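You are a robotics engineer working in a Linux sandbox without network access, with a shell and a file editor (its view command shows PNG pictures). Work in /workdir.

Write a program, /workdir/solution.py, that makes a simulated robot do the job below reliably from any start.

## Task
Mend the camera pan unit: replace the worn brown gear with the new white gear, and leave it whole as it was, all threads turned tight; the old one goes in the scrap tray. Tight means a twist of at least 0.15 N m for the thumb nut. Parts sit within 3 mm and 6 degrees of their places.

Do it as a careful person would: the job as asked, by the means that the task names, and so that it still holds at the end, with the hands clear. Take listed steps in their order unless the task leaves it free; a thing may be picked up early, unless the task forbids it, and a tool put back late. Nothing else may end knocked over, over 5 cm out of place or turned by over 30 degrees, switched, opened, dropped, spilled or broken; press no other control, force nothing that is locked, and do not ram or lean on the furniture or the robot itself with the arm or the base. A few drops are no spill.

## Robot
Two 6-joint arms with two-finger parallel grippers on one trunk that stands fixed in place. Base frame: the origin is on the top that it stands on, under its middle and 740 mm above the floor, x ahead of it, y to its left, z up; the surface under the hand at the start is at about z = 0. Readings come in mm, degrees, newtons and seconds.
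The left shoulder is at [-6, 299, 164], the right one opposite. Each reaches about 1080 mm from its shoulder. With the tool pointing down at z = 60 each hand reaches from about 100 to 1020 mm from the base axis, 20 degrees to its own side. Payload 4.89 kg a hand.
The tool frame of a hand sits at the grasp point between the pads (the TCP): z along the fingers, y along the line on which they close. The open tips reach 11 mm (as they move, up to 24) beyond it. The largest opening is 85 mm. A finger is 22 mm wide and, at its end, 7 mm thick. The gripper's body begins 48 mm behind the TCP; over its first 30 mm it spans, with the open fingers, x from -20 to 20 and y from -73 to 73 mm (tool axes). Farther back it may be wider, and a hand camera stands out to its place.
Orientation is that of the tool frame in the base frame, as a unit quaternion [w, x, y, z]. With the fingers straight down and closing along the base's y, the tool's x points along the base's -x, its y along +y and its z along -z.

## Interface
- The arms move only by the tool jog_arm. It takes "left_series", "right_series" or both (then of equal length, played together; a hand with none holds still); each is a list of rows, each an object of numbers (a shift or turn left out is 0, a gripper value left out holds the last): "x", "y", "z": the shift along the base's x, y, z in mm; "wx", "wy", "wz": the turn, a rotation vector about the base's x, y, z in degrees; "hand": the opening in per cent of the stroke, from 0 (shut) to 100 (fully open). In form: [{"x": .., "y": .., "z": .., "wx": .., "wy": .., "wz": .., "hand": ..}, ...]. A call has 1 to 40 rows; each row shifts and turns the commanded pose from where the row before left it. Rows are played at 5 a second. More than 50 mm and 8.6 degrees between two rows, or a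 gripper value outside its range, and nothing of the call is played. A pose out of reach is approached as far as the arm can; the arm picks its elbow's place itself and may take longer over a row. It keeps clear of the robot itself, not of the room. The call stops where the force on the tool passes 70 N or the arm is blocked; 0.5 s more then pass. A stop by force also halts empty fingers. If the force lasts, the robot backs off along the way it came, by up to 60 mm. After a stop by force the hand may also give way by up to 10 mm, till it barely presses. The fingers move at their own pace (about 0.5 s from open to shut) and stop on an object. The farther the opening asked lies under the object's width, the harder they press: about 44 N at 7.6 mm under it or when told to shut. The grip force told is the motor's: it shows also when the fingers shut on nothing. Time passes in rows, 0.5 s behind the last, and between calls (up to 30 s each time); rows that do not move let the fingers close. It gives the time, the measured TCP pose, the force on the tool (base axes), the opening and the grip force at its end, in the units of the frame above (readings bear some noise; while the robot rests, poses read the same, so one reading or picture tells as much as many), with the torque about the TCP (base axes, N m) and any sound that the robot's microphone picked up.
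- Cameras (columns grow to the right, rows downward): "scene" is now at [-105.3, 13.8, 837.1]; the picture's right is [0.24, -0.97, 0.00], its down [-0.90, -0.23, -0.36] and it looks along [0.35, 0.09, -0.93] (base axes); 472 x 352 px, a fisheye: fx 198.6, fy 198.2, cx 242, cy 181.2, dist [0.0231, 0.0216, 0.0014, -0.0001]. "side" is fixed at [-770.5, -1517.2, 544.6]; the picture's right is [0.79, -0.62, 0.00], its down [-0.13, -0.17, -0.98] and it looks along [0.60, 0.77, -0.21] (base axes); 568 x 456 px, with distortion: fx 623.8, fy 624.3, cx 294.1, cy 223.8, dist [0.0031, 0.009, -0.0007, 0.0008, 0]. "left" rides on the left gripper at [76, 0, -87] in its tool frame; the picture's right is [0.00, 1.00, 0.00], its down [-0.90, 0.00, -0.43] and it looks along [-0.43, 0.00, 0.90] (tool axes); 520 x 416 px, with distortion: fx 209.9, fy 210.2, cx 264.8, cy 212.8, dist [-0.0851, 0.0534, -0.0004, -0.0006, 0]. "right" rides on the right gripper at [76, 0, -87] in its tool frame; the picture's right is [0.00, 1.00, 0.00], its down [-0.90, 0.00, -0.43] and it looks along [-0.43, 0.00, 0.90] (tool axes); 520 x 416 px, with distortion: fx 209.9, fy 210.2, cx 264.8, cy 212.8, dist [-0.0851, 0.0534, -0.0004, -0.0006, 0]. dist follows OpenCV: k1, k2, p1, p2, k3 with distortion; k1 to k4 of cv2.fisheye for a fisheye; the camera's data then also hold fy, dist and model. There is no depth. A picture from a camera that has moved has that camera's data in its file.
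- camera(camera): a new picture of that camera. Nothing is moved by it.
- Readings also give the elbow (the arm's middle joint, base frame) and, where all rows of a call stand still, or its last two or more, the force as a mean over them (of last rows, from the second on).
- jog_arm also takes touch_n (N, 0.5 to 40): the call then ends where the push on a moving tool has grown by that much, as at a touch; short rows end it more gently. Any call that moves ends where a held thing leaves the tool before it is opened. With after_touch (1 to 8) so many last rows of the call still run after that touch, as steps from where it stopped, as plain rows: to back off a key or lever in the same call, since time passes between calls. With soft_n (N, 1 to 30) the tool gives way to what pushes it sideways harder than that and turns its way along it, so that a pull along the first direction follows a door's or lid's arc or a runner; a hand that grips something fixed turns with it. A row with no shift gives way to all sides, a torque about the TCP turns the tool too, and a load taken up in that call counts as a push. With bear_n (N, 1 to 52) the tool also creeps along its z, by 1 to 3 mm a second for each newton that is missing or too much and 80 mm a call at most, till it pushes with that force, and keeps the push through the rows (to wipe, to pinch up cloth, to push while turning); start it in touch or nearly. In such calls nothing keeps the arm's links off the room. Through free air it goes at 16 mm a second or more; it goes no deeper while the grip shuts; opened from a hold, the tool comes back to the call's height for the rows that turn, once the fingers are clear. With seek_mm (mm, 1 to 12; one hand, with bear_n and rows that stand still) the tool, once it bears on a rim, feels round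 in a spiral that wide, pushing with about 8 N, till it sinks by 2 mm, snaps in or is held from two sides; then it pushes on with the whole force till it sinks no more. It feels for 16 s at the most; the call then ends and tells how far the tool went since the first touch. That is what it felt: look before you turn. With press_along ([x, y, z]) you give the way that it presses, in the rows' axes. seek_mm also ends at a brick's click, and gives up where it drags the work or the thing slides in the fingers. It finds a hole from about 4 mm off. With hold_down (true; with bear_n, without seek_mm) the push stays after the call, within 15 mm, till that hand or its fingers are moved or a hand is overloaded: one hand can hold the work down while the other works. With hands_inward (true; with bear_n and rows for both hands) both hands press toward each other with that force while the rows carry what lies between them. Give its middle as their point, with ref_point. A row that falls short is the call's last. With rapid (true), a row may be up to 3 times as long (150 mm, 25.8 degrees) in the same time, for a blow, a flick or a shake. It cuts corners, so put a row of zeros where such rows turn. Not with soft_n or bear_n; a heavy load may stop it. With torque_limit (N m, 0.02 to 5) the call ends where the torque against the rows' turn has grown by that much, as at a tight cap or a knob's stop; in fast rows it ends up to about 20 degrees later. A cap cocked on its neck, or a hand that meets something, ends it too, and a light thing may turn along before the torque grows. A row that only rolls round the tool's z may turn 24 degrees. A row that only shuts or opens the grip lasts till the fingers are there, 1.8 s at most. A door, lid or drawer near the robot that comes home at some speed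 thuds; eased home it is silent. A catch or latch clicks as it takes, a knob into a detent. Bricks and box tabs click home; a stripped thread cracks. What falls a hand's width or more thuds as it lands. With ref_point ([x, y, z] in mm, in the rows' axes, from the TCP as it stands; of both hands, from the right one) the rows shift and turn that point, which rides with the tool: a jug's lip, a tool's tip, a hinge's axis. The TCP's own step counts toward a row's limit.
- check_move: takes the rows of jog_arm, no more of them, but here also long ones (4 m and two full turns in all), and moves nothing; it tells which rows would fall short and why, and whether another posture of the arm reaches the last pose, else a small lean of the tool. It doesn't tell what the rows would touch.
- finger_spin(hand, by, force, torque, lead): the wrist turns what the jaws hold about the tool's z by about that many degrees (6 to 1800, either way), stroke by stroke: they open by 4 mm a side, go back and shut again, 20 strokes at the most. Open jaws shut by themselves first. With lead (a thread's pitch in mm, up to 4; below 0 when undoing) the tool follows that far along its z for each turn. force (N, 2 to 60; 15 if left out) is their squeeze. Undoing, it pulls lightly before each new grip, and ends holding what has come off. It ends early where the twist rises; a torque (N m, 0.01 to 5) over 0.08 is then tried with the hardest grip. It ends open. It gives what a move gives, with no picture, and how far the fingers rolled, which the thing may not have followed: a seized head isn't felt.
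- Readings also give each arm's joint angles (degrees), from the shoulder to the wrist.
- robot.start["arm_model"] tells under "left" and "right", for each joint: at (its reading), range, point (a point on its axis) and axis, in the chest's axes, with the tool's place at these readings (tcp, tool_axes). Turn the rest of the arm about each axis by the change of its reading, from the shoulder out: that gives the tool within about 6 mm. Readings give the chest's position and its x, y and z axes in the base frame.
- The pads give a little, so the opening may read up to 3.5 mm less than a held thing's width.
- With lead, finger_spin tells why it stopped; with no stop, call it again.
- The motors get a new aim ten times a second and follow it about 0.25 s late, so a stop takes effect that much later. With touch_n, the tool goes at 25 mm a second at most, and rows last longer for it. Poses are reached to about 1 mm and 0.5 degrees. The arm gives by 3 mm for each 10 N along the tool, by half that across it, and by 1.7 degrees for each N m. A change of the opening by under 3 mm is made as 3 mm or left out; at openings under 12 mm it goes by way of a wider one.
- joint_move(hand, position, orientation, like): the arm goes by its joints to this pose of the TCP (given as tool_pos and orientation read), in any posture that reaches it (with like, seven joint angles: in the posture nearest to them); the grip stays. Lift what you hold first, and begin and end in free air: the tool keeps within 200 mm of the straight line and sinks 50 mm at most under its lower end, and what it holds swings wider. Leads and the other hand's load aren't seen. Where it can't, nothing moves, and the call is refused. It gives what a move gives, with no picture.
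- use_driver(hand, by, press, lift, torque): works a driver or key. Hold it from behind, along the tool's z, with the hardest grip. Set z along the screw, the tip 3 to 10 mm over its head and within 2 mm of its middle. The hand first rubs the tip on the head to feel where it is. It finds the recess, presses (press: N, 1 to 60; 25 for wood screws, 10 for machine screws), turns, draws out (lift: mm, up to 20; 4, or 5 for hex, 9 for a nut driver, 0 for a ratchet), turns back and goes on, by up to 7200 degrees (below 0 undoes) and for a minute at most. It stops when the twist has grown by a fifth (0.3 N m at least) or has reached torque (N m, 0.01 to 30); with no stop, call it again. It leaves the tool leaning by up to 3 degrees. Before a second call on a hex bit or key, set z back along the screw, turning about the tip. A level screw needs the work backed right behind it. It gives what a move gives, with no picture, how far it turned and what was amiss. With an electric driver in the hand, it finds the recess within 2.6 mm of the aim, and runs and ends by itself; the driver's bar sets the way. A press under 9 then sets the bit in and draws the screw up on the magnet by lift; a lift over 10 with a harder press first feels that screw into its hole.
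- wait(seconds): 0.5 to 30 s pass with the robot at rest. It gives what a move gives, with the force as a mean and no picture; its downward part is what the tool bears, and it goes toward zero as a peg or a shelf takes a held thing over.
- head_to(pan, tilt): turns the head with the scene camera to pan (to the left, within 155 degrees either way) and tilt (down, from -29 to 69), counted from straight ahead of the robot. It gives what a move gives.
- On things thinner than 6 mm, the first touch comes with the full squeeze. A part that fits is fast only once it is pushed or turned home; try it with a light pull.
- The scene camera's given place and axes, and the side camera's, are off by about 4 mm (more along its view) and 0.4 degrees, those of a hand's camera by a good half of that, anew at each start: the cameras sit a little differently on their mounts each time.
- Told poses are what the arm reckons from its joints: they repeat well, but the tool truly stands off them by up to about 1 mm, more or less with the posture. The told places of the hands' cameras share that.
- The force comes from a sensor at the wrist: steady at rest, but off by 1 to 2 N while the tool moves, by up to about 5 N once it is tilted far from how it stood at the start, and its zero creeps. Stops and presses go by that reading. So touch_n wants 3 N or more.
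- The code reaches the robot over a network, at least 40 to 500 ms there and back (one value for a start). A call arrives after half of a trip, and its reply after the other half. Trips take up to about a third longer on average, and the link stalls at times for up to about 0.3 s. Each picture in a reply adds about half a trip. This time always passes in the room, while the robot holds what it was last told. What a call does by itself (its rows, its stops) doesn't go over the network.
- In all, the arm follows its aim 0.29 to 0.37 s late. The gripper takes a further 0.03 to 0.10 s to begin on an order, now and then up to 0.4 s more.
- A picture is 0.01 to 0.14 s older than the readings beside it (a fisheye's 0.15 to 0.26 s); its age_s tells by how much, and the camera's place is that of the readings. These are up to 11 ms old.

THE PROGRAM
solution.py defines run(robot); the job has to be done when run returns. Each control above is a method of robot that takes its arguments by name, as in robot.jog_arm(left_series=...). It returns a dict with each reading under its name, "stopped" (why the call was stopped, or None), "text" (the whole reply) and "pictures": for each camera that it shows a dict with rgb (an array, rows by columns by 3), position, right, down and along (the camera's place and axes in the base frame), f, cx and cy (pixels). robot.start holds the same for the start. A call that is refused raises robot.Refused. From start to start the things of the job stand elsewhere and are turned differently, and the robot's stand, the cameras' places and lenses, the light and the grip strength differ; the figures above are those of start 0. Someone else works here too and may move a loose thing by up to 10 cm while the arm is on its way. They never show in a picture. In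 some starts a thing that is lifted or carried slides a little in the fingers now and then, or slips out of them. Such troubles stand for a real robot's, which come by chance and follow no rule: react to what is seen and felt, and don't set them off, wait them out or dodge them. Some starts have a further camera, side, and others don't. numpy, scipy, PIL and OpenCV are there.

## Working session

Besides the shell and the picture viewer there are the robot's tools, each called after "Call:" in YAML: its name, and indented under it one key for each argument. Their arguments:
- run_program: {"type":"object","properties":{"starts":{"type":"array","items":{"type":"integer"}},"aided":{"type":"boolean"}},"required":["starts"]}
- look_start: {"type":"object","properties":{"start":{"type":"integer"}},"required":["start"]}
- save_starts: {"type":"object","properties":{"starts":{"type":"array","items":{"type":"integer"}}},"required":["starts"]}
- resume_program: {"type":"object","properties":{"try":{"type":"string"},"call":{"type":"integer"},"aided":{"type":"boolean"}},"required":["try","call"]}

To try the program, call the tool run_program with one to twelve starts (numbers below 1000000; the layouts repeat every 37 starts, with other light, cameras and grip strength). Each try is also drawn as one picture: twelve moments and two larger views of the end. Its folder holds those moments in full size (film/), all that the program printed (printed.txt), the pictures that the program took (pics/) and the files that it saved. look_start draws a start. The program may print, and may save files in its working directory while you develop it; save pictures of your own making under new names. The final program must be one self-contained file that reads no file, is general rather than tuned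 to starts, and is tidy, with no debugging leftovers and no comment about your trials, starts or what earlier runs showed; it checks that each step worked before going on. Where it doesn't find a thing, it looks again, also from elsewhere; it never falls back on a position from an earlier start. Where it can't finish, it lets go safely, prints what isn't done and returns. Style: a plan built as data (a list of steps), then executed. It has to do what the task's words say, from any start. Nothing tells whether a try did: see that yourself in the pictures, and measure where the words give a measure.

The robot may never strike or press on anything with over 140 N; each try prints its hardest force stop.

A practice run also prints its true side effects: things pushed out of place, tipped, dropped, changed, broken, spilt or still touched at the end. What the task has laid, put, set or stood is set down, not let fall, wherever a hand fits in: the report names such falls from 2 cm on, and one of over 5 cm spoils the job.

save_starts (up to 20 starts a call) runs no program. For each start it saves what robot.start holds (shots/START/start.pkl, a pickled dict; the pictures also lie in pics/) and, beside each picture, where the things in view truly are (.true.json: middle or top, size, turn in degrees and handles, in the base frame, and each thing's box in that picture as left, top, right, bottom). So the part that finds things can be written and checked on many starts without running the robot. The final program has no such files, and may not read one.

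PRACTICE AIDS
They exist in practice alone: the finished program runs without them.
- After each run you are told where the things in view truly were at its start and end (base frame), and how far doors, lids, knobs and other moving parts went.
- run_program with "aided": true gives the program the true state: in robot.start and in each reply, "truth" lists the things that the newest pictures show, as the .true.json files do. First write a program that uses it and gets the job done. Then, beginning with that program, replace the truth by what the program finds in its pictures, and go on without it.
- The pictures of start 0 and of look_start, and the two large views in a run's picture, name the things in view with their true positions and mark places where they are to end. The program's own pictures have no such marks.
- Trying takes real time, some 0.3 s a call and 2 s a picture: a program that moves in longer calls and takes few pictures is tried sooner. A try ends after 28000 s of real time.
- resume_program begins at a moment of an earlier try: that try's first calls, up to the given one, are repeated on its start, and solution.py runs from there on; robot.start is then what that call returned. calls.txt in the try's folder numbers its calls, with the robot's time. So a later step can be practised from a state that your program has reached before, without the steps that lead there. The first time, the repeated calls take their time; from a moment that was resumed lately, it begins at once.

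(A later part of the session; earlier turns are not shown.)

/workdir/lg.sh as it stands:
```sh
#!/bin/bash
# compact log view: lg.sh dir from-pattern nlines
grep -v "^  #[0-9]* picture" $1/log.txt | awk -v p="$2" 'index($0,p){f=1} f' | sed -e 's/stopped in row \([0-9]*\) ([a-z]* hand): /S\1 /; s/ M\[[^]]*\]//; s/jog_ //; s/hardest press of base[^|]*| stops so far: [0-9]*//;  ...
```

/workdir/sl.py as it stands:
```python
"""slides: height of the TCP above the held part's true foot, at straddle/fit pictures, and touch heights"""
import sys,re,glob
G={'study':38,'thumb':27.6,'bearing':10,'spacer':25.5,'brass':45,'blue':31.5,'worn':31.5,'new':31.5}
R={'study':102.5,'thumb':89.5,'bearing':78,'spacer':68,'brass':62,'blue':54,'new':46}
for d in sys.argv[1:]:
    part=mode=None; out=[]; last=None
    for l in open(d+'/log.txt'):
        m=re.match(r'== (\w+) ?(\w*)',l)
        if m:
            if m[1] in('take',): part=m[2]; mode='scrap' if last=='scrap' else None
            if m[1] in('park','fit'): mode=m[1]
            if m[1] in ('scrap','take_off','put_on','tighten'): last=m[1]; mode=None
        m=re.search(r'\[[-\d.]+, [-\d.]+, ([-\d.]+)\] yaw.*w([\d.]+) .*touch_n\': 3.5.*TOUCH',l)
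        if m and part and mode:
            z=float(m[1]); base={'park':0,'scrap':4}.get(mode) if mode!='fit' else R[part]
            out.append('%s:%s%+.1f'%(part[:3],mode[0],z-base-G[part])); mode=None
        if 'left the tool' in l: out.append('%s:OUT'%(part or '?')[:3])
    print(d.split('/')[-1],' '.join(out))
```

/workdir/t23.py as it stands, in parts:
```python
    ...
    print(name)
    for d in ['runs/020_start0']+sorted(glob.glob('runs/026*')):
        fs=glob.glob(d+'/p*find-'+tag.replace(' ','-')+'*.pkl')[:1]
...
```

Call:
run_program:
  starts: [101,102,103,104,105,106,107,108,109,110,111,112]
  aided: true

```text
start 101: the program ran to its end; ended at 1332 s after 482 calls; force stops 0; side effects: none; picture: runs/030_start101/film.png
truly, at the start (base frame, mm): pan unit housing middle [164.0, -52.0, 48.0], turned -138.0 degrees; white gear middle [135.0, 264.0, 15.0], turned -62.0 degrees; blue gear middle [163.0, -53.0, 65.0], turned -138.0 degrees; brass output gear middle [140.0, -74.0, 87.0], turned -138.0 degrees; bearing plate middle [164.0, -52.0, 81.0], turned -138.0 degrees; thumb nut middle [223.0, 0.0, 92.0], turned -138.0 degrees; thumb nut middle [106.0, -104.0, 92.0], turned -138.0 degrees; study camera middle [136.0, -69.0, 123.0], turned -138.0 degrees; worn brown gear middle [185.0, -34.0, 57.0], turned -138.0 degrees; pan scrap top [275.0, -350.0, 4.0], turned -100.0 degrees; pan unit leaflet middle [407.0, -36.0, 133.0], turned -96.0 degrees; scrap tray middle [275.0, -350.0, 9.0], turned -100.0 degrees
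truly, at the end (base frame, mm): pan unit housing middle [162.0, -49.0, 48.0], turned -138.0 degrees; white gear middle [183.0, -31.0, 57.0], turned 14.0 degrees; blue gear middle [161.0, -50.0, 65.0], turned -138.0 degrees; brass output gear middle [138.0, -71.0, 87.0], turned -136.0 degrees; bearing plate middle [162.0, -49.0, 81.0], turned -138.0 degrees; thumb nut middle [221.0, 3.0, 92.0], turned -107.0 degrees; thumb nut middle [104.0, -101.0, 92.0], turned -125.0 degrees; study camera middle [134.0, -66.0, 123.0], turned -138.0 degrees; worn brown gear middle [293.0, -333.0, 15.0], turned -150.0 degrees; pan scrap top [275.0, -350.0, 4.0], turned -100.0 degrees
scrap the worn brown gear: the left hand has no room or reach
scrap the worn brown gear: the fingers did not close on the worn brown gear
The worn gear is in the scrap tray, and the unit is whole again with the new gear in it.

start 102: the program ran to its end; ended at 1291 s after 407 calls; force stops 0; side effects: none; picture: runs/030_start102/film.png
truly, at the start (base frame, mm): pan unit housing middle [185.0, 87.0, 48.0], turned -98.0 degrees; white gear middle [358.0, 255.0, 15.0], turned -94.0 degrees; blue gear middle [185.0, 85.0, 65.0], turned -98.0 degrees; brass output gear middle [180.0, 54.0, 87.0], turned -98.0 degrees; bearing plate middle [185.0, 87.0, 81.0], turned -98.0 degrees; thumb nut middle [197.0, 164.0, 92.0], turned -98.0 degrees; thumb nut middle [174.0, 10.0, 92.0], turned -98.0 degrees; study camera middle [174.0, 55.0, 123.0], turned -98.0 degrees; worn brown gear middle [189.0, 114.0, 57.0], turned -98.0 degrees; pan scrap top [207.0, -273.0, 4.0], turned -91.0 degrees; pan unit leaflet middle [505.0, -131.0, 133.0], turned -92.0 degrees; spares tray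 middle [358.0, 255.0, 9.0], turned -94.0 degrees
truly, at the end (base frame, mm): pan unit housing middle [180.0, 89.0, 48.0], turned -99.0 degrees; white gear middle [184.0, 115.0, 57.0], turned 88.0 degrees; blue gear middle [180.0, 87.0, 65.0], turned -99.0 degrees; brass output gear middle [175.0, 56.0, 87.0], turned -97.0 degrees; bearing plate middle [180.0, 88.0, 81.0], turned -98.0 degrees; thumb nut middle [192.0, 166.0, 92.0], turned -6.0 degrees; thumb nut middle [168.0, 12.0, 92.0], turned -36.0 degrees; study camera middle [169.0, 57.0, 123.0], turned -98.0 degrees; worn brown gear middle [206.0, -273.0, 15.0], turned -120.0 degrees; pan scrap top [207.0, -273.0, 4.0], turned -91.0 degrees
The worn gear is in the scrap tray, and the unit is whole again with the new gear in it.

start 103: the program ran to its end; ended at 973 s after 385 calls; force stops 0; side effects: none; picture: runs/030_start103/film.png
truly, at the start (base frame, mm): pan unit housing middle [229.0, -50.0, 48.0], turned -68.0 degrees; white gear middle [121.0, 256.0, 15.0], turned -93.0 degrees; blue gear middle [229.0, -52.0, 65.0], turned -68.0 degrees; brass output gear middle [241.0, -81.0, 87.0], turned -68.0 degrees; bearing plate middle [229.0, -50.0, 81.0], turned -68.0 degrees; thumb nut middle [200.0, 22.0, 92.0], turned -68.0 degrees; thumb nut middle [257.0, -123.0, 92.0], turned -68.0 degrees; study camera middle [235.0, -83.0, 123.0], turned -68.0 degrees; worn brown gear middle [219.0, -25.0, 57.0], turned -68.0 degrees; pan scrap top [230.0, -276.0, 4.0], turned -70.0 degrees; pan unit leaflet middle [468.0, 30.0, 133.0], turned -78.0 degrees
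truly, at the end (base frame, mm): pan unit housing middle [228.0, -50.0, 48.0], turned -68.0 degrees; blue gear middle [228.0, -52.0, 65.0], turned -68.0 degrees; brass output gear middle [240.0, -81.0, 87.0], turned -68.0 degrees; bearing plate middle [228.0, -50.0, 81.0], turned -68.0 degrees; thumb nut middle [65.0, 100.0, 9.0], turned 151.0 degrees; thumb nut middle [175.0, 99.0, 9.0], turned -152.0 degrees; study camera middle [135.0, -104.0, 22.0], turned -60.0 degrees; worn brown gear middle [229.0, -274.0, 15.0], turned -90.0 degrees; pan scrap top [230.0, -276.0, 4.0], turned -70.0 degrees
put on the thumb nut at the motor end: the right hand has no room or reach
put on the thumb nut at the motor end: the right hand has no room or reach
put on the thumb nut at the motor end: the right hand has no room or reach
put on the thumb nut at the motor end: the right hand has no room or reach
put on the thumb nut at the motor end: the right hand has no room or reach
put on the thumb nut at the motor end: the right hand has no room or reach
Not done: put on the thumb nut at the motor end; tighten the thumb nut at the motor end; put on the thumb nut at the output end; tighten the thumb nut at the output end; put on the study camera

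start 104: the program ran to its end; ended at 1400 s after 405 calls; force stops 0; side effects: none; picture: runs/030_start104/film.png
truly, at the start (base frame, mm): pan unit housing middle [193.0, -234.0, 48.0], turned -128.0 degrees; white gear middle [295.0, 178.0, 15.0], turned -128.0 degrees; blue gear middle [192.0, -235.0, 65.0], turned -128.0 degrees; brass output gear middle [173.0, -260.0, 87.0], turned -128.0 degrees; bearing plate middle [193.0, -234.0, 81.0], turned -128.0 degrees; thumb nut middle [241.0, -172.0, 92.0], turned -128.0 degrees; thumb nut middle [145.0, -295.0, 92.0], turned -128.0 degrees; study camera middle [168.0, -256.0, 123.0], turned -128.0 degrees; worn brown gear middle [209.0, -212.0, 57.0], turned -128.0 degrees; pan scrap top [225.0, -444.0, 4.0], turned -86.0 degrees; pan unit leaflet middle [442.0, -156.0, 133.0], turned -86.0 degrees; spares tray middle [295.0, 178.0, 9.0], turned -128.0 degrees
truly, at the end (base frame, mm): pan unit housing middle [191.0, -232.0, 48.0], turned -128.0 degrees; white gear middle [208.0, -211.0, 57.0], turned 54.0 degrees; blue gear middle [190.0, -234.0, 65.0], turned -128.0 degrees; brass output gear middle [171.0, -259.0, 87.0], turned -128.0 degrees; bearing plate middle [191.0, -232.0, 81.0], turned -128.0 degrees; thumb nut middle [239.0, -171.0, 92.0], turned 109.0 degrees; thumb nut middle [143.0, -294.0, 92.0], turned -91.0 degrees; study camera middle [166.0, -255.0, 123.0], turned -128.0 degrees; worn brown gear middle [226.0, -442.0, 15.0], turned -150.0 degrees; pan scrap top [225.0, -444.0, 4.0], turned -86.0 degrees
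The worn gear is in the scrap tray, and the unit is whole again with the new gear in it.

start 105: the program ran to its end; ended at 1227 s after 404 calls; force stops 0; side effects: none; picture: runs/030_start105/film.png
truly, at the start (base frame, mm): pan unit housing middle [153.0, -3.0, 48.0], turned -48.0 degrees; white gear middle [292.0, 311.0, 15.0], turned -93.0 degrees; blue gear middle [154.0, -4.0, 65.0], turned -48.0 degrees; brass output gear middle [175.0, -27.0, 87.0], turned -48.0 degrees; bearing plate middle [153.0, -3.0, 81.0], turned -48.0 degrees; thumb nut middle [101.0, 55.0, 92.0], turned -48.0 degrees; thumb nut middle [205.0, -61.0, 92.0], turned -48.0 degrees; study camera middle [171.0, -31.0, 123.0], turned -48.0 degrees; worn brown gear middle [135.0, 17.0, 57.0], turned -48.0 degrees; pan scrap top [356.0, -352.0, 4.0], turned -108.0 degrees; pan unit leaflet middle [494.0, 9.0, 133.0], turned -84.0 degrees; scrap tray middle [356.0, -352.0, 9.0], turned -108.0 degrees
truly, at the end (base frame, mm): pan unit housing middle [153.0, -1.0, 48.0], turned -49.0 degrees; white gear middle [135.0, 19.0, 57.0], turned 159.0 degrees; blue gear middle [154.0, -3.0, 65.0], turned -49.0 degrees; brass output gear middle [175.0, -26.0, 87.0], turned -49.0 degrees; bearing plate middle [153.0, -1.0, 80.0], turned -49.0 degrees; thumb nut middle [101.0, 58.0, 92.0], turned -15.0 degrees; thumb nut middle [204.0, -59.0, 92.0], turned -38.0 degrees; study camera middle [170.0, -30.0, 123.0], turned -49.0 degrees; worn brown gear middle [350.0, -372.0, 15.0], turned -60.0 degrees; pan scrap top [356.0, -352.0, 4.0], turned -108.0 degrees
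The worn gear is in the scrap tray, and the unit is whole again with the new gear in it.

start 106: the program ran to its end; ended at 1258 s after 430 calls; force stops 0; side effects: none; picture: runs/030_start106/film.png
truly, at the start (base frame, mm): pan unit housing middle [286.0, 86.0, 48.0], turned -93.0 degrees; white gear middle [139.0, 213.0, 15.0], turned -83.0 degrees; blue gear middle [286.0, 84.0, 65.0], turned -93.0 degrees; brass output gear middle [284.0, 53.0, 87.0], turned -93.0 degrees; bearing plate middle [286.0, 86.0, 81.0], turned -93.0 degrees; thumb nut middle [289.0, 164.0, 92.0], turned -93.0 degrees; thumb nut middle [282.0, 8.0, 92.0], turned -93.0 degrees; study camera middle [278.0, 54.0, 123.0], turned -93.0 degrees; worn brown gear middle [287.0, 113.0, 57.0], turned -93.0 degrees; pan scrap top [191.0, -130.0, 4.0], turned -130.0 degrees; pan unit leaflet middle [462.0, -45.0, 133.0], turned -86.0 degrees
truly, at the end (base frame, mm): pan unit housing middle [284.0, 86.0, 48.0], turned -93.0 degrees; white gear middle [286.0, 113.0, 57.0], turned 84.0 degrees; blue gear middle [284.0, 83.0, 65.0], turned -73.0 degrees; brass output gear middle [283.0, 53.0, 87.0], turned -93.0 degrees; bearing plate middle [284.0, 86.0, 81.0], turned -93.0 degrees; thumb nut middle [288.0, 164.0, 92.0], turned -57.0 degrees; thumb nut middle [280.0, 8.0, 92.0], turned -85.0 degrees; study camera middle [277.0, 53.0, 123.0], turned -93.0 degrees; worn brown gear middle [190.0, -129.0, 15.0], turned -89.0 degrees; pan scrap top [191.0, -130.0, 4.0], turned -130.0 degrees
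put on the blue gear: the fingers did not close on the blue gear
The worn gear is in the scrap tray, and the unit is whole again with the new gear in it.

start 107: the program ran to its end; ended at 1317 s after 408 calls; force stops 0; side effects: none; picture: runs/030_start107/film.png
truly, at the start (base frame, mm): pan unit housing middle [265.0, 54.0, 48.0], turned -64.0 degrees; white gear middle [221.0, 278.0, 15.0], turned -68.0 degrees; blue gear middle [266.0, 52.0, 65.0], turned -64.0 degrees; brass output gear middle [279.0, 24.0, 87.0], turned -64.0 degrees; bearing plate middle [265.0, 54.0, 81.0], turned -64.0 degrees; thumb nut middle [231.0, 124.0, 92.0], turned -64.0 degrees; thumb nut middle [299.0, -16.0, 92.0], turned -64.0 degrees; study camera middle [274.0, 22.0, 123.0], turned -64.0 degrees; worn brown gear middle [253.0, 78.0, 57.0], turned -64.0 degrees; pan scrap top [235.0, -202.0, 4.0], turned 165.0 degrees; pan unit leaflet middle [477.0, 45.0, 133.0], turned -87.0 degrees
truly, at the end (base frame, mm): pan unit housing middle [263.0, 53.0, 48.0], turned -64.0 degrees; white gear middle [251.0, 77.0, 57.0], turned 117.0 degrees; blue gear middle [264.0, 51.0, 65.0], turned -64.0 degrees; brass output gear middle [278.0, 23.0, 87.0], turned -65.0 degrees; bearing plate middle [263.0, 53.0, 80.0], turned -65.0 degrees; thumb nut middle [230.0, 123.0, 92.0], turned 125.0 degrees; thumb nut middle [297.0, -18.0, 92.0], turned 65.0 degrees; study camera middle [272.0, 21.0, 123.0], turned -65.0 degrees; worn brown gear middle [235.0, -202.0, 15.0], turned -89.0 degrees; pan scrap top [235.0, -202.0, 4.0], turned 165.0 degrees
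The worn gear is in the scrap tray, and the unit is whole again with the new gear in it.

start 108: the program ran to its end; ended at 1412 s after 434 calls; force stops 0; side effects: none; picture: runs/030_start108/film.png
truly, at the start (base frame, mm): pan unit housing middle [151.0, 55.0, 48.0], turned -70.0 degrees; white gear middle [205.0, 279.0, 15.0], turned -104.0 degrees; blue gear middle [152.0, 53.0, 65.0], turned -70.0 degrees; brass output gear middle [162.0, 24.0, 87.0], turned -70.0 degrees; bearing plate middle [151.0, 55.0, 81.0], turned -70.0 degrees; thumb nut middle [124.0, 128.0, 92.0], turned -70.0 degrees; thumb nut middle [178.0, -19.0, 92.0], turned -70.0 degrees; study camera middle [156.0, 22.0, 123.0], turned -70.0 degrees; worn brown gear middle [142.0, 80.0, 57.0], turned -70.0 degrees; pan scrap top [159.0, -214.0, 4.0], turned -68.0 degrees; pan unit leaflet middle [441.0, -92.0, 133.0], turned -74.0 degrees; spares tray middle [205.0, 279.0, 9.0], turned -104.0 degrees
truly, at the end (base frame, mm): pan unit housing middle [148.0, 53.0, 48.0], turned -70.0 degrees; white gear middle [140.0, 79.0, 57.0], turned 86.0 degrees; blue gear middle [149.0, 51.0, 65.0], turned -73.0 degrees; brass output gear middle [160.0, 22.0, 87.0], turned -71.0 degrees; orange spacer middle [139.0, 79.0, 72.0], turned -71.0 degrees; bearing plate middle [148.0, 54.0, 80.0], turned -71.0 degrees; thumb nut middle [122.0, 126.0, 92.0], turned 145.0 degrees; thumb nut middle [175.0, -20.0, 92.0], turned -162.0 degrees; study camera middle [154.0, 20.0, 123.0], turned -71.0 degrees; worn brown gear middle [160.0, -212.0, 15.0], turned -91.0 degrees; pan scrap top [159.0, -214.0, 4.0], turned -68.0 degrees
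The worn gear is in the scrap tray, and the unit is whole again with the new gear in it.

start 109: the program ran to its end; ended at 1317 s after 439 calls; force stops 0; side effects: none; picture: runs/030_start109/film.png
truly, at the start (base frame, mm): pan unit housing middle [152.0, -128.0, 48.0], turned -20.0 degrees; white gear middle [310.0, 199.0, 15.0], turned -83.0 degrees; blue gear middle [154.0, -128.0, 65.0], turned -20.0 degrees; brass output gear middle [183.0, -139.0, 87.0], turned -20.0 degrees; bearing plate middle [152.0, -128.0, 81.0], turned -20.0 degrees; thumb nut middle [78.0, -101.0, 92.0], turned -20.0 degrees; thumb nut middle [225.0, -155.0, 92.0], turned -20.0 degrees; study camera middle [180.0, -145.0, 123.0], turned -20.0 degrees; worn brown gear middle [126.0, -118.0, 57.0], turned -20.0 degrees; pan scrap top [260.0, -389.0, 4.0], turned -84.0 degrees; pan unit leaflet middle [460.0, -247.0, 133.0], turned -95.0 degrees; scrap tray middle [260.0, -389.0, 9.0], turned -84.0 degrees
truly, at the end (base frame, mm): pan unit housing middle [151.0, -129.0, 48.0], turned -19.0 degrees; white gear middle [125.0, -120.0, 57.0], turned 158.0 degrees; blue gear middle [153.0, -130.0, 65.0], turned -10.0 degrees; brass output gear middle [182.0, -140.0, 87.0], turned -18.0 degrees; bearing plate middle [151.0, -129.0, 80.0], turned -19.0 degrees; thumb nut middle [77.0, -104.0, 92.0], turned 84.0 degrees; thumb nut middle [225.0, -154.0, 92.0], turned -128.0 degrees; study camera middle [180.0, -145.0, 123.0], turned -19.0 degrees; worn brown gear middle [259.0, -390.0, 15.0], turned -30.0 degrees; pan scrap top [260.0, -389.0, 4.0], turned -84.0 degrees
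take off the thumb nut at the motor end: the left hand has no room or reach
The worn gear is in the scrap tray, and the unit is whole again with the new gear in it.

start 110: the program ran to its end; ended at 1311 s after 411 calls; force stops 0; side effects: none; picture: runs/030_start110/film.png
truly, at the start (base frame, mm): pan unit housing middle [171.0, 109.0, 48.0], turned -147.0 degrees; white gear middle [234.0, 355.0, 15.0], turned -109.0 degrees; blue gear middle [170.0, 108.0, 65.0], turned -147.0 degrees; brass output gear middle [144.0, 91.0, 87.0], turned -147.0 degrees; bearing plate middle [171.0, 109.0, 81.0], turned -147.0 degrees; thumb nut middle [237.0, 151.0, 92.0], turned -147.0 degrees; thumb nut middle [106.0, 67.0, 92.0], turned -147.0 degrees; study camera middle [140.0, 96.0, 123.0], turned -147.0 degrees; worn brown gear middle [194.0, 123.0, 57.0], turned -147.0 degrees; pan scrap top [283.0, -325.0, 4.0], turned -97.0 degrees; pan unit leaflet middle [465.0, 85.0, 133.0], turned -89.0 degrees
truly, at the end (base frame, mm): pan unit housing middle [171.0, 108.0, 48.0], turned -147.0 degrees; white gear middle [194.0, 122.0, 57.0], turned 35.0 degrees; blue gear middle [170.0, 107.0, 65.0], turned -138.0 degrees; brass output gear middle [144.0, 90.0, 87.0], turned -147.0 degrees; bearing plate middle [172.0, 108.0, 81.0], turned -147.0 degrees; thumb nut middle [237.0, 150.0, 92.0], turned -102.0 degrees; thumb nut middle [106.0, 65.0, 92.0], turned 169.0 degrees; study camera middle [141.0, 95.0, 123.0], turned -147.0 degrees; worn brown gear middle [286.0, -306.0, 15.0], turned 90.0 degrees; pan scrap top [283.0, -325.0, 4.0], turned -97.0 degrees
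The worn gear is in the scrap tray, and the unit is whole again with the new gear in it.

start 111: the program ran to its end; ended at 1389 s after 458 calls; force stops 0; side effects: none; picture: runs/030_start111/film.png
truly, at the start (base frame, mm): pan unit housing middle [167.0, -79.0, 48.0], turned -59.0 degrees; white gear middle [189.0, 235.0, 15.0], turned -129.0 degrees; blue gear middle [168.0, -81.0, 65.0], turned -59.0 degrees; brass output gear middle [184.0, -108.0, 87.0], turned -59.0 degrees; bearing plate middle [167.0, -79.0, 81.0], turned -59.0 degrees; thumb nut middle [128.0, -12.0, 92.0], turned -59.0 degrees; thumb nut middle [207.0, -147.0, 92.0], turned -59.0 degrees; study camera middle [179.0, -111.0, 123.0], turned -59.0 degrees; worn brown gear middle [153.0, -56.0, 57.0], turned -59.0 degrees; pan scrap top [349.0, -318.0, 4.0], turned -90.0 degrees; pan unit leaflet middle [482.0, -2.0, 133.0], turned -93.0 degrees; scrap tray middle [349.0, -318.0, 9.0], turned -90.0 degrees
truly, at the end (base frame, mm): pan unit housing middle [164.0, -82.0, 48.0], turned -60.0 degrees; white gear middle [150.0, -59.0, 57.0], turned 121.0 degrees; blue gear middle [164.0, -84.0, 65.0], turned -80.0 degrees; brass output gear middle [180.0, -111.0, 87.0], turned -60.0 degrees; orange spacer middle [150.0, -59.0, 72.0], turned -59.0 degrees; bearing plate middle [164.0, -83.0, 81.0], turned -60.0 degrees; thumb nut middle [124.0, -15.0, 92.0], turned -79.0 degrees; thumb nut middle [203.0, -150.0, 92.0], turned 162.0 degrees; study camera middle [175.0, -114.0, 123.0], turned -60.0 degrees; worn brown gear middle [351.0, -319.0, 15.0], turned -120.0 degrees; pan scrap top [349.0, -318.0, 4.0], turned -90.0 degrees
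put on the blue gear: the fingers did not close on the blue gear
put on the blue gear: the right hand has no room or reach
The worn gear is in the scrap tray, and the unit is whole again with the new gear in it.

start 112: the program ran to its end; ended at 1200 s after 398 calls; force stops 0; side effects: none; picture: runs/030_start112/film.png
truly, at the start (base frame, mm): pan unit housing middle [261.0, 128.0, 48.0], turned -129.0 degrees; white gear middle [200.0, 379.0, 15.0], turned -87.0 degrees; blue gear middle [260.0, 127.0, 65.0], turned -129.0 degrees; brass output gear middle [241.0, 102.0, 87.0], turned -129.0 degrees; bearing plate middle [261.0, 128.0, 81.0], turned -129.0 degrees; thumb nut middle [310.0, 189.0, 92.0], turned -129.0 degrees; thumb nut middle [213.0, 67.0, 92.0], turned -129.0 degrees; study camera middle [236.0, 106.0, 123.0], turned -129.0 degrees; worn brown gear middle [278.0, 149.0, 57.0], turned -129.0 degrees; pan scrap top [203.0, -135.0, 4.0], turned -6.0 degrees; pan unit leaflet middle [513.0, -24.0, 133.0], turned -95.0 degrees; scrap tray middle [203.0, -135.0, 9.0], turned -6.0 degrees
truly, at the end (base frame, mm): pan unit housing middle [261.0, 127.0, 48.0], turned -129.0 degrees; white gear middle [277.0, 148.0, 57.0], turned 48.0 degrees; blue gear middle [259.0, 126.0, 65.0], turned -128.0 degrees; brass output gear middle [240.0, 102.0, 87.0], turned -129.0 degrees; bearing plate middle [261.0, 128.0, 80.0], turned -128.0 degrees; thumb nut middle [309.0, 188.0, 92.0], turned 40.0 degrees; thumb nut middle [212.0, 66.0, 92.0], turned -79.0 degrees; study camera middle [235.0, 105.0, 123.0], turned -129.0 degrees; worn brown gear middle [202.0, -135.0, 15.0], turned -150.0 degrees; pan scrap top [203.0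, -135.0, 4.0], turned -6.0 degrees
The worn gear is in the scrap tray, and the unit is whole again with the new gear in it.
```

```bash
cd /workdir; cp -r src old/src_030; python3 sl.py runs/030*; ./lg.sh runs/030_start103 "== put_on thumb nut at the motor" 30 200; grep -h "find_room\|survey" runs/030_start103/log.txt | cut -c1-400; ./lg.sh runs/030_start111 "== put_on blue" 200 170 | grep "==\|!!\|>"| head -24
```

```text
030_start101 stu:p+0.1 thu:p-0.4 thu:p-1.0 bea:p+18.4 spa:p+0.0 bra:p+0.0 blu:p-0.2 wor:p+0.6 wor:s-0.1 new:f+36.3 blu:f+27.9 bra:f+19.4 spa:f-0.1 bea:f-1.4 thu:f-0.4 thu:f+4.3 stu:f-1.0
030_start102 stu:p-0.3 thu:p-1.1 thu:p-0.2 bea:p+18.0 spa:p+0.0 bra:p-0.4 blu:p-0.3 wor:s+0.3 new:f-0.1 blu:f+0.2 bra:f+19.2 spa:f-0.2 bea:f-0.5 thu:f+0.2 thu:f+0.1 stu:f-0.6
030_start103 stu:p-0.1 thu:p-0.6 thu:p-0.9 bea:p+18.4 spa:p-0.4 bra:p+0.8 blu:p+0.7 wor:s+0.7 new:f+35.9 blu:f+27.5 bra:f+0.2 spa:f+0.1 bea:f-1.2
030_start104 stu:p-0.2 thu:p+0.6 thu:p-0.3 bea:p+19.0 spa:p+0.0 bra:p+0.0 blu:p+0.5 wor:s+0.9 new:f+27.3 blu:f+0.2 bra:f-0.1 spa:f-0.2 bea:f+31.7 thu:f+5.3 thu:f+0.5 stu:f+0.7
030_start105 stu:p+0.4 thu:p-0.2 thu:p-1.1 bea:p+18.5 spa:p+0.2 bra:p+0.4 blu:p-0.1 wor:s-0.6 new:f+0.2 blu:f+27.6 bra:f-0.6 spa:f+0.5 bea:f-0.3 thu:f-0.3 thu:f+0.1 stu:f-0.1
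030_start106 stu:p+0.2 thu:p-0.8 thu:p+0.9 bea:p+17.7 spa:p+0.2 bra:p+1.5 blu:p+0.6 wor:s+0.5 new:f+0.4 blu:f+0.2 bra:f+17.7 spa:f-0.3 bea:f+2.6 thu:f+0.4 thu:f-0.4 stu:f-0.7
030_start107 stu:p-0.3 thu:p-1.3 thu:p-0.4 bea:p+18.6 spa:p+0.0 bra:p-0.5 blu:p+0.0 wor:s+0.1 new:f+0.4 blu:f+0.0 bra:f+0.4 spa:f-0.3 bea:f-0.5 thu:f-0.2 thu:f+4.5 stu:f-0.1
030_start108 stu:p+0.5 thu:p-0.4 thu:p-1.1 bea:p+18.7 spa:p+0.8 bra:p+0.1 blu:p-1.0 wor:s+0.2 new:f+36.7 blu:f-0.5 bra:f+19.2 spa:f+13.2 bea:f-0.6 thu:f+0.1 thu:f+5.3 stu:f+4.3
030_start109 stu:p-0.2 thu:p-0.6 thu:p-3.3 bea:p+17.8 spa:p-0.6 bra:p+0.4 blu:p-0.7 wor:s+0.6 new:f+0.0 blu:f-0.3 bra:f+0.8 spa:f+12.9 bea:f-0.5 thu:f+0.5 thu:f+4.7 stu:f+0.1
030_start110 stu:p-0.2 thu:p-0.4 thu:p-0.3 bea:p+17.8 spa:p+0.3 bra:p+0.3 blu:p-0.8 wor:s+0.2 new:f+35.2 blu:f+28.0 bra:f+0.8 spa:f-0.3 bea:f+14.0 thu:f-0.1 thu:f-0.4 stu:f+0.5
030_start111 stu:p+0.0 thu:p-1.2 thu:p-1.8 bea:p+18.5 spa:p+0.6 bra:p+0.3 blu:p+0.4 wor:s-0.2 new:f+36.1 blu:f+0.0 bra:f+0.6 spa:f+0.3 bea:f-0.5 thu:f-0.2 thu:f+5.7 stu:f-0.5
030_start112 stu:p+0.5 thu:p+0.3 thu:p+0.7 bea:p+13.3 spa:p-0.8 bra:p+0.7 blu:p-0.2 wor:s-0.1 new:f+0.1 blu:f+0.1 bra:f+1.1 spa:f-0.4 bea:f+13.8 thu:f+0.4 thu:f-0.0 stu:f+8.5
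== put_on thumb nut at the motor end
== withdraw 
  #331 903s l [299.3, 101.1, 480.6] yaw -50.2 F[0.8, 0.4, -0.4] w55.2  
  #332 906s l [63.4, 145.6, 680.7] yaw -60.1 F[0.7, 0.2, -0.2] w55.2  
  #333 908s r [299.7, -100.5, 479.3] yaw 50.1 F[-0.2, 0.4, 0.7] w30.0  
  #335 911s r [298.3, -21.9, 174.1] yaw 22.1 F[0.0, 1.3, 0.9] w30.0  
     match (228.19 -50.09 yaw -67.82 z 0.0) score 0.86
     outline (228.05 -49.30 yaw -67.96 z 0.0) share 1.00
   > find pan unit (228.05 -49.30 yaw -67.96 z 0.0)
     T pan unit housing [228.0, -50.0, 48.0] -68.0 0 [0.0, 96.0]
== take thumb nut at the motor end
  #338 914s r [102.4, 167.2, 184.7] yaw 60.3 F[0.5, 1.1, 0.5] w30.0  
  #339 916s r [102.7, 166.5, 134.1] yaw 60.3 F[0.1, 1.3, 0.4] w30.0  
     match (64.90 100.80 yaw 150.26 z 0.0) score 1.00
     share blue 0.00
     share red 0.00
     outline (64.90 101.06 yaw 150.26 z 0.0) share 1.00
   > find thumb nut at the motor end (64.90 101.06 yaw 150.26 z 0.0)
     T thumb nut [65.0, 100.0, 9.0] 151.0 0 [0.0, 18.0]
     T thumb nut [175.0, 99.0, 9.0] -152.0 0 [0.0, 18.0]
  !! straddle thumb nut at the motor end OutOfReach('the right hand has no room or reach')
  !! take thumb nut at the motor end OutOfReach('the right hand has no room or reach')
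  !! put_on thumb nut at the motor end OutOfReach('the right hand has no room or reach')
== recover 
  #341 918s r [102.8, 166.5, 134.4] yaw 60.2 F[0.2, 1.6, 0.5] w44.1  
  #342 919s r [103.1, 166.6, 185.3] yaw 60.2 F[0.1, 1.2, 0.1] w44.1  
== put_on thumb nut at the motor end
  #344 922s r [299.0, -21.4, 175.1] yaw 21.7 F[0.0, 1.3, 0.1] w44.1  
     match (228.05 -51.80 yaw -67.96 z 0.0) score 0.85
     outline (228.27 -49.60 yaw -68.00 z 0.0) share 1.00
== survey 
  #6 picture scene survey-
  #7 picture left survey-
  #8 picture right survey-
   > survey  [('robot', '(0.00 0.00 yaw 0.00 z 0.0)'), ('pan unit', '(230.00 -50.00 yaw -66.00 z 0.0)'), ('leaflet', '(370.00 5.00 yaw -80.00 z 0.0)'), ('spares tray', '(120.00 255.00 yaw 80.00 z 0.0)'), ('scrap tray', '(230.00 -280.00 yaw 110.00 z 0.0)'), ('new white gear', '(120.00 255.00 yaw 80.00 z 4.0)')]
== find_room_for bearing plate
== put_on blue gear
   > find pan unit (166.02 -80.93 yaw -59.59 z 0.0)
== take blue gear
   > find blue gear (121.06 -179.76 yaw -150.09 z 0.0)
   > straddle blue gear (np.float64(180.0), 31.5)
  !! take blue gear Trouble('the fingers did not close on the blue gear')
  !! put_on blue gear Trouble('the fingers did not close on the blue gear')
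== recover 
== put_on blue gear
   > find pan unit (165.96 -80.58 yaw -59.60 z 0.0)
== take blue gear
   > find blue gear (103.37 -245.45 yaw -150.09 z 0.0)
  !! straddle blue gear OutOfReach('the right hand has no room or reach')
  !! take blue gear OutOfReach('the right hand has no room or reach')
  !! put_on blue gear OutOfReach('the right hand has no room or reach')
== recover 
== put_on blue gear
== withdraw 
   > calibrate  ('left', [1.15, -2.05, -3.37, 0.09, 0.01, -0.04, 0.22], '(166.19 -80.74 yaw -59.74 z 0.0)')
   > find pan unit (165.97 -80.48 yaw -59.72 z 0.0)
== take blue gear
   > find blue gear (103.48 -245.24 yaw -150.09 z 0.0)
   > straddle blue gear (np.float64(180.0), 31.5)
== fit blue gear
```

```bash
cd /workdir && for d in runs/030_start112 runs/029_start45; do grep -A4 "== park" $d/log.txt | grep "TOUCH\|check" | head -5 | cut -c1-200; grep "check:" $d/log.txt | head -4 | cut -c1-200; done; cat t23.py | head -3 >/dev/null; sed -i "s#\['runs/020_start0'\]+sorted(glob.glob('runs/026\*'))#sorted(glob.glob('runs/029*')+glob.glob('runs/030*'))#" t23.py; python3 t23.py 2>/dev/null | awk '/^[a-z]/{printf "\n%s:",$0; next}{sub(/.*hue /,""); sub(/ rgb.*/,""); printf " %s",$0}' | sed 's/\[ */[/g; s/  */ /g'
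```

```text
  #42 59s jog_ r [319.9, 20.4, 38.5] yaw 119.9 F[0.6, 0.5, 1.0] M[-0.03, 0.04, 0.02] w44.0 {'touch_n': 3.5} stopped in row 15 (right hand): TOUCH
  #62 255s jog_ r [326.2, 280.4, 27.9] yaw -149.7 F[0.1, -0.1, 1.1] M[0.01, 0.0, 0.0] w22.0 {'touch_n': 3.5} stopped in row 10 (right hand): TOUCH
  #81 457s jog_ r [118.9, 99.6, 28.3] yaw 0.2 F[0.3, -0.5, 0.7] M[0.06, 0.04, 0.0] w22.0 {'touch_n': 3.5} stopped in row 10 (right hand): TOUCH
  #97 483s jog_ r [120.3, 180.6, 23.3] yaw 30.0 F[0.0, -0.6, 1.0] M[0.07, 0.01, 0.0] w39.6 {'touch_n': 3.5} stopped in row 12 (right hand): TOUCH
  #113 506s jog_ r [220.0, -20.2, 24.7] yaw 59.7 F[0.2, -0.3, 0.6] M[0.05, 0.03, 0.0] w12.8 {'touch_n': 3.5} stopped in row 8 (right hand): TOUCH
  #45 67s jog_ r [120.5, -99.5, 43.4] yaw 120.0 F[-0.3, 0.4, 1.9] M[-0.02, -0.09, 0.0] w44.1 {'touch_n': 3.5} stopped in row 10 (right hand): TOUCH
  #74 292s jog_ l [180.6, -0.3, 29.6] yaw 90.1 F[-0.8, 0.4, 1.3] M[-0.06, -0.11, 0.01] w21.2 {'touch_n': 3.5} stopped in row 12 (left hand): TOUCH
  #96 513s jog_ r [267.3, -7.4, 29.0] yaw -89.8 F[-0.1, 0.1, 0.5] M[-0.01, -0.04, -0.01] w21.2 {'touch_n': 3.5} stopped in row 12 (right hand): TOUCH
  #112 542s jog_ r [320.2, 99.9, 21.9] yaw 29.9 F[-0.2, 0.1, 1.2] M[-0.07, -0.02, -0.01] w39.7 {'touch_n': 3.5} stopped in row 12 (right hand): TOUCH
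  #128 568s jog_ r [340.5, 19.8, 25.4] yaw 0.1 F[-0.8, 1.2, 1.2] M[-0.17, -0.12, -0.01] w12.8 {'touch_n': 3.5} stopped in row 12 (right hand): TOUCH

brass output gear: [0.95 -1.50 -0.24] [0.97 -1.85 -0.03] [1.03 -2.22 -0.07] [0.96 -1.51 0.20] [1.01 -2.01 -0.20] [1.01 -2.00 -0.03] [0.84 -1.34 0.01] [0.85 -1.32 -0.14] [1.07 -1.96 0.00] [1.12 -2.31 -0.08] [0.98 -1.92 -0.03] [0.94 -1.43 0.03] [1.02 -1.49 -0.01] [0.99 -1.21 0.15] [1.03 -1.92 -0.13] [nan nan nan] [0.99 -2.37 -0.18] [0.99 -2.22 -0.01] [0.85 -1.85 -0.11] [0.84 -1.62 0.06] [0.97 -1.73 -0.10] [1.00 -1.50 -0.04] [0.91 -1.32 0.02] [0.90 -1.14 0.19] [1.03 -2.14 -0.29] [1.02 -2.03 -0.01] [1.00 -1.99 0.07] [0.93 -1.26 0.11] [1.00 -2.16 0.01] [0.95 -1.60 0.02] [0.96 -1.45 -0.16] [0.96 -1.53 -0.15] [0.96 -1.40 0.11] [0.96 -1.50 0.23] [0.91 -1.35 -0.08] [1.01 -2.32 -0.07] [0.95 -1.24 0.13] [1.03 -1.79 0.09]
blue gear: [-0.71 1.01 -0.75] [-0.40 1.07 -0.14] [-0.44 0.95 -0.11] [-0.39 0.78 -0.25] [-0.63 1.21 -0.22] [-0.56 0.88 -0.26] [-0.45 0.93 -0.24] [-0.65 1.01 -0.55] [-0.46 1.02 -0.22] [-0.52 0.82 -0.34] [-0.71 1.04 -0.35] [-0.45 0.81 -0.51] [-0.64 1.00 -0.15] [-0.23 0.84 -0.37] [-0.51 0.85 -0.33] [-0.44 0.94 -0.06] [-0.65 1.07 -0.39] [-0.48 0.93 -0.31] [-0.48 0.99 -0.50]
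worn brown gear: [1.20 -0.94 -1.10] [1.14 -0.70 -0.68] [1.06 -0.67 -0.88] [1.21 -0.82 -1.05] [1.29 -0.84 -0.93] [1.15 -0.84 -0.86] [1.23 -0.75 -0.91] [1.10 -0.51 -0.69] [1.13 -0.54 -0.73] [0.95 -0.47 -0.63] [1.16 -0.67 -1.11] [1.05 -0.55 -0.81] [1.15 -0.65 -0.85] [1.10 -0.60 -0.69] [1.12 -0.54 -0.76] [1.28 -0.89 -1.06] [1.15 -0.60 -0.77] [1.05 -0.60 -0.79] [1.20 -0.59 -0.93]
orange spacer: [1.44 -0.90 -0.21] [1.33 -0.69 0.10] [1.29 -0.68 -0.27] [1.16 -0.70 -0.02] [1.34 -0.40 -0.11] [1.38 -0.93 -0.12] [1.27 -0.70 -0.29] [1.38 -0.86 -0.03] [1.35 -0.86 -0.13] [1.15 -0.67 -0.02] [1.35 -0.76 -0.19] [1.23 -0.74 -0.06] [1.31 -0.68 -0.28] [1.41 -1.00 -0.14] [1.27 -0.57 0.01] [1.30 -0.74 0.08] [1.34 -0.71 -0.16] [1.33 -0.77 -0.08] [1.25 -0.58 -0.03]
white gear: [0.71 0.25 0.61] [0.71 0.30 0.71] [0.64 0.22 0.60] [0.71 0.25 0.66] [0.75 0.28 0.56] [0.72 0.24 0.46] [0.76 0.35 0.73] [0.73 0.26 0.67] [0.68 0.25 0.73] [0.70 0.24 0.68] [0.73 0.30 0.77] [0.69 0.20 0.59] [0.72 0.23 0.77] [0.72 0.25 0.54] [0.70 0.24 0.72] [0.75 0.28 0.63] [0.72 0.26 0.53] [0.70 0.25 0.65] [0.76 0.32 0.65]
thumb nut: [0.69 0.24 0.14] [0.70 0.25 -0.13] [0.69 0.24 -0.12] [nan nan nan] [0.75 0.21 -0.08] [0.71 0.23 0.09] [0.75 0.20 -0.17] [0.75 0.25 -0.16] [0.65 0.23 -0.12] [0.67 0.21 -0.13] [0.68 0.22 -0.19] [0.69 0.16 0.06] [0.71 0.23 0.17] [0.75 0.18 -0.11] [0.69 0.21 -0.09] [0.72 0.21 -0.17] [0.74 0.18 -0.06] [0.67 0.19 -0.17] [0.76 0.26 0.01]
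```

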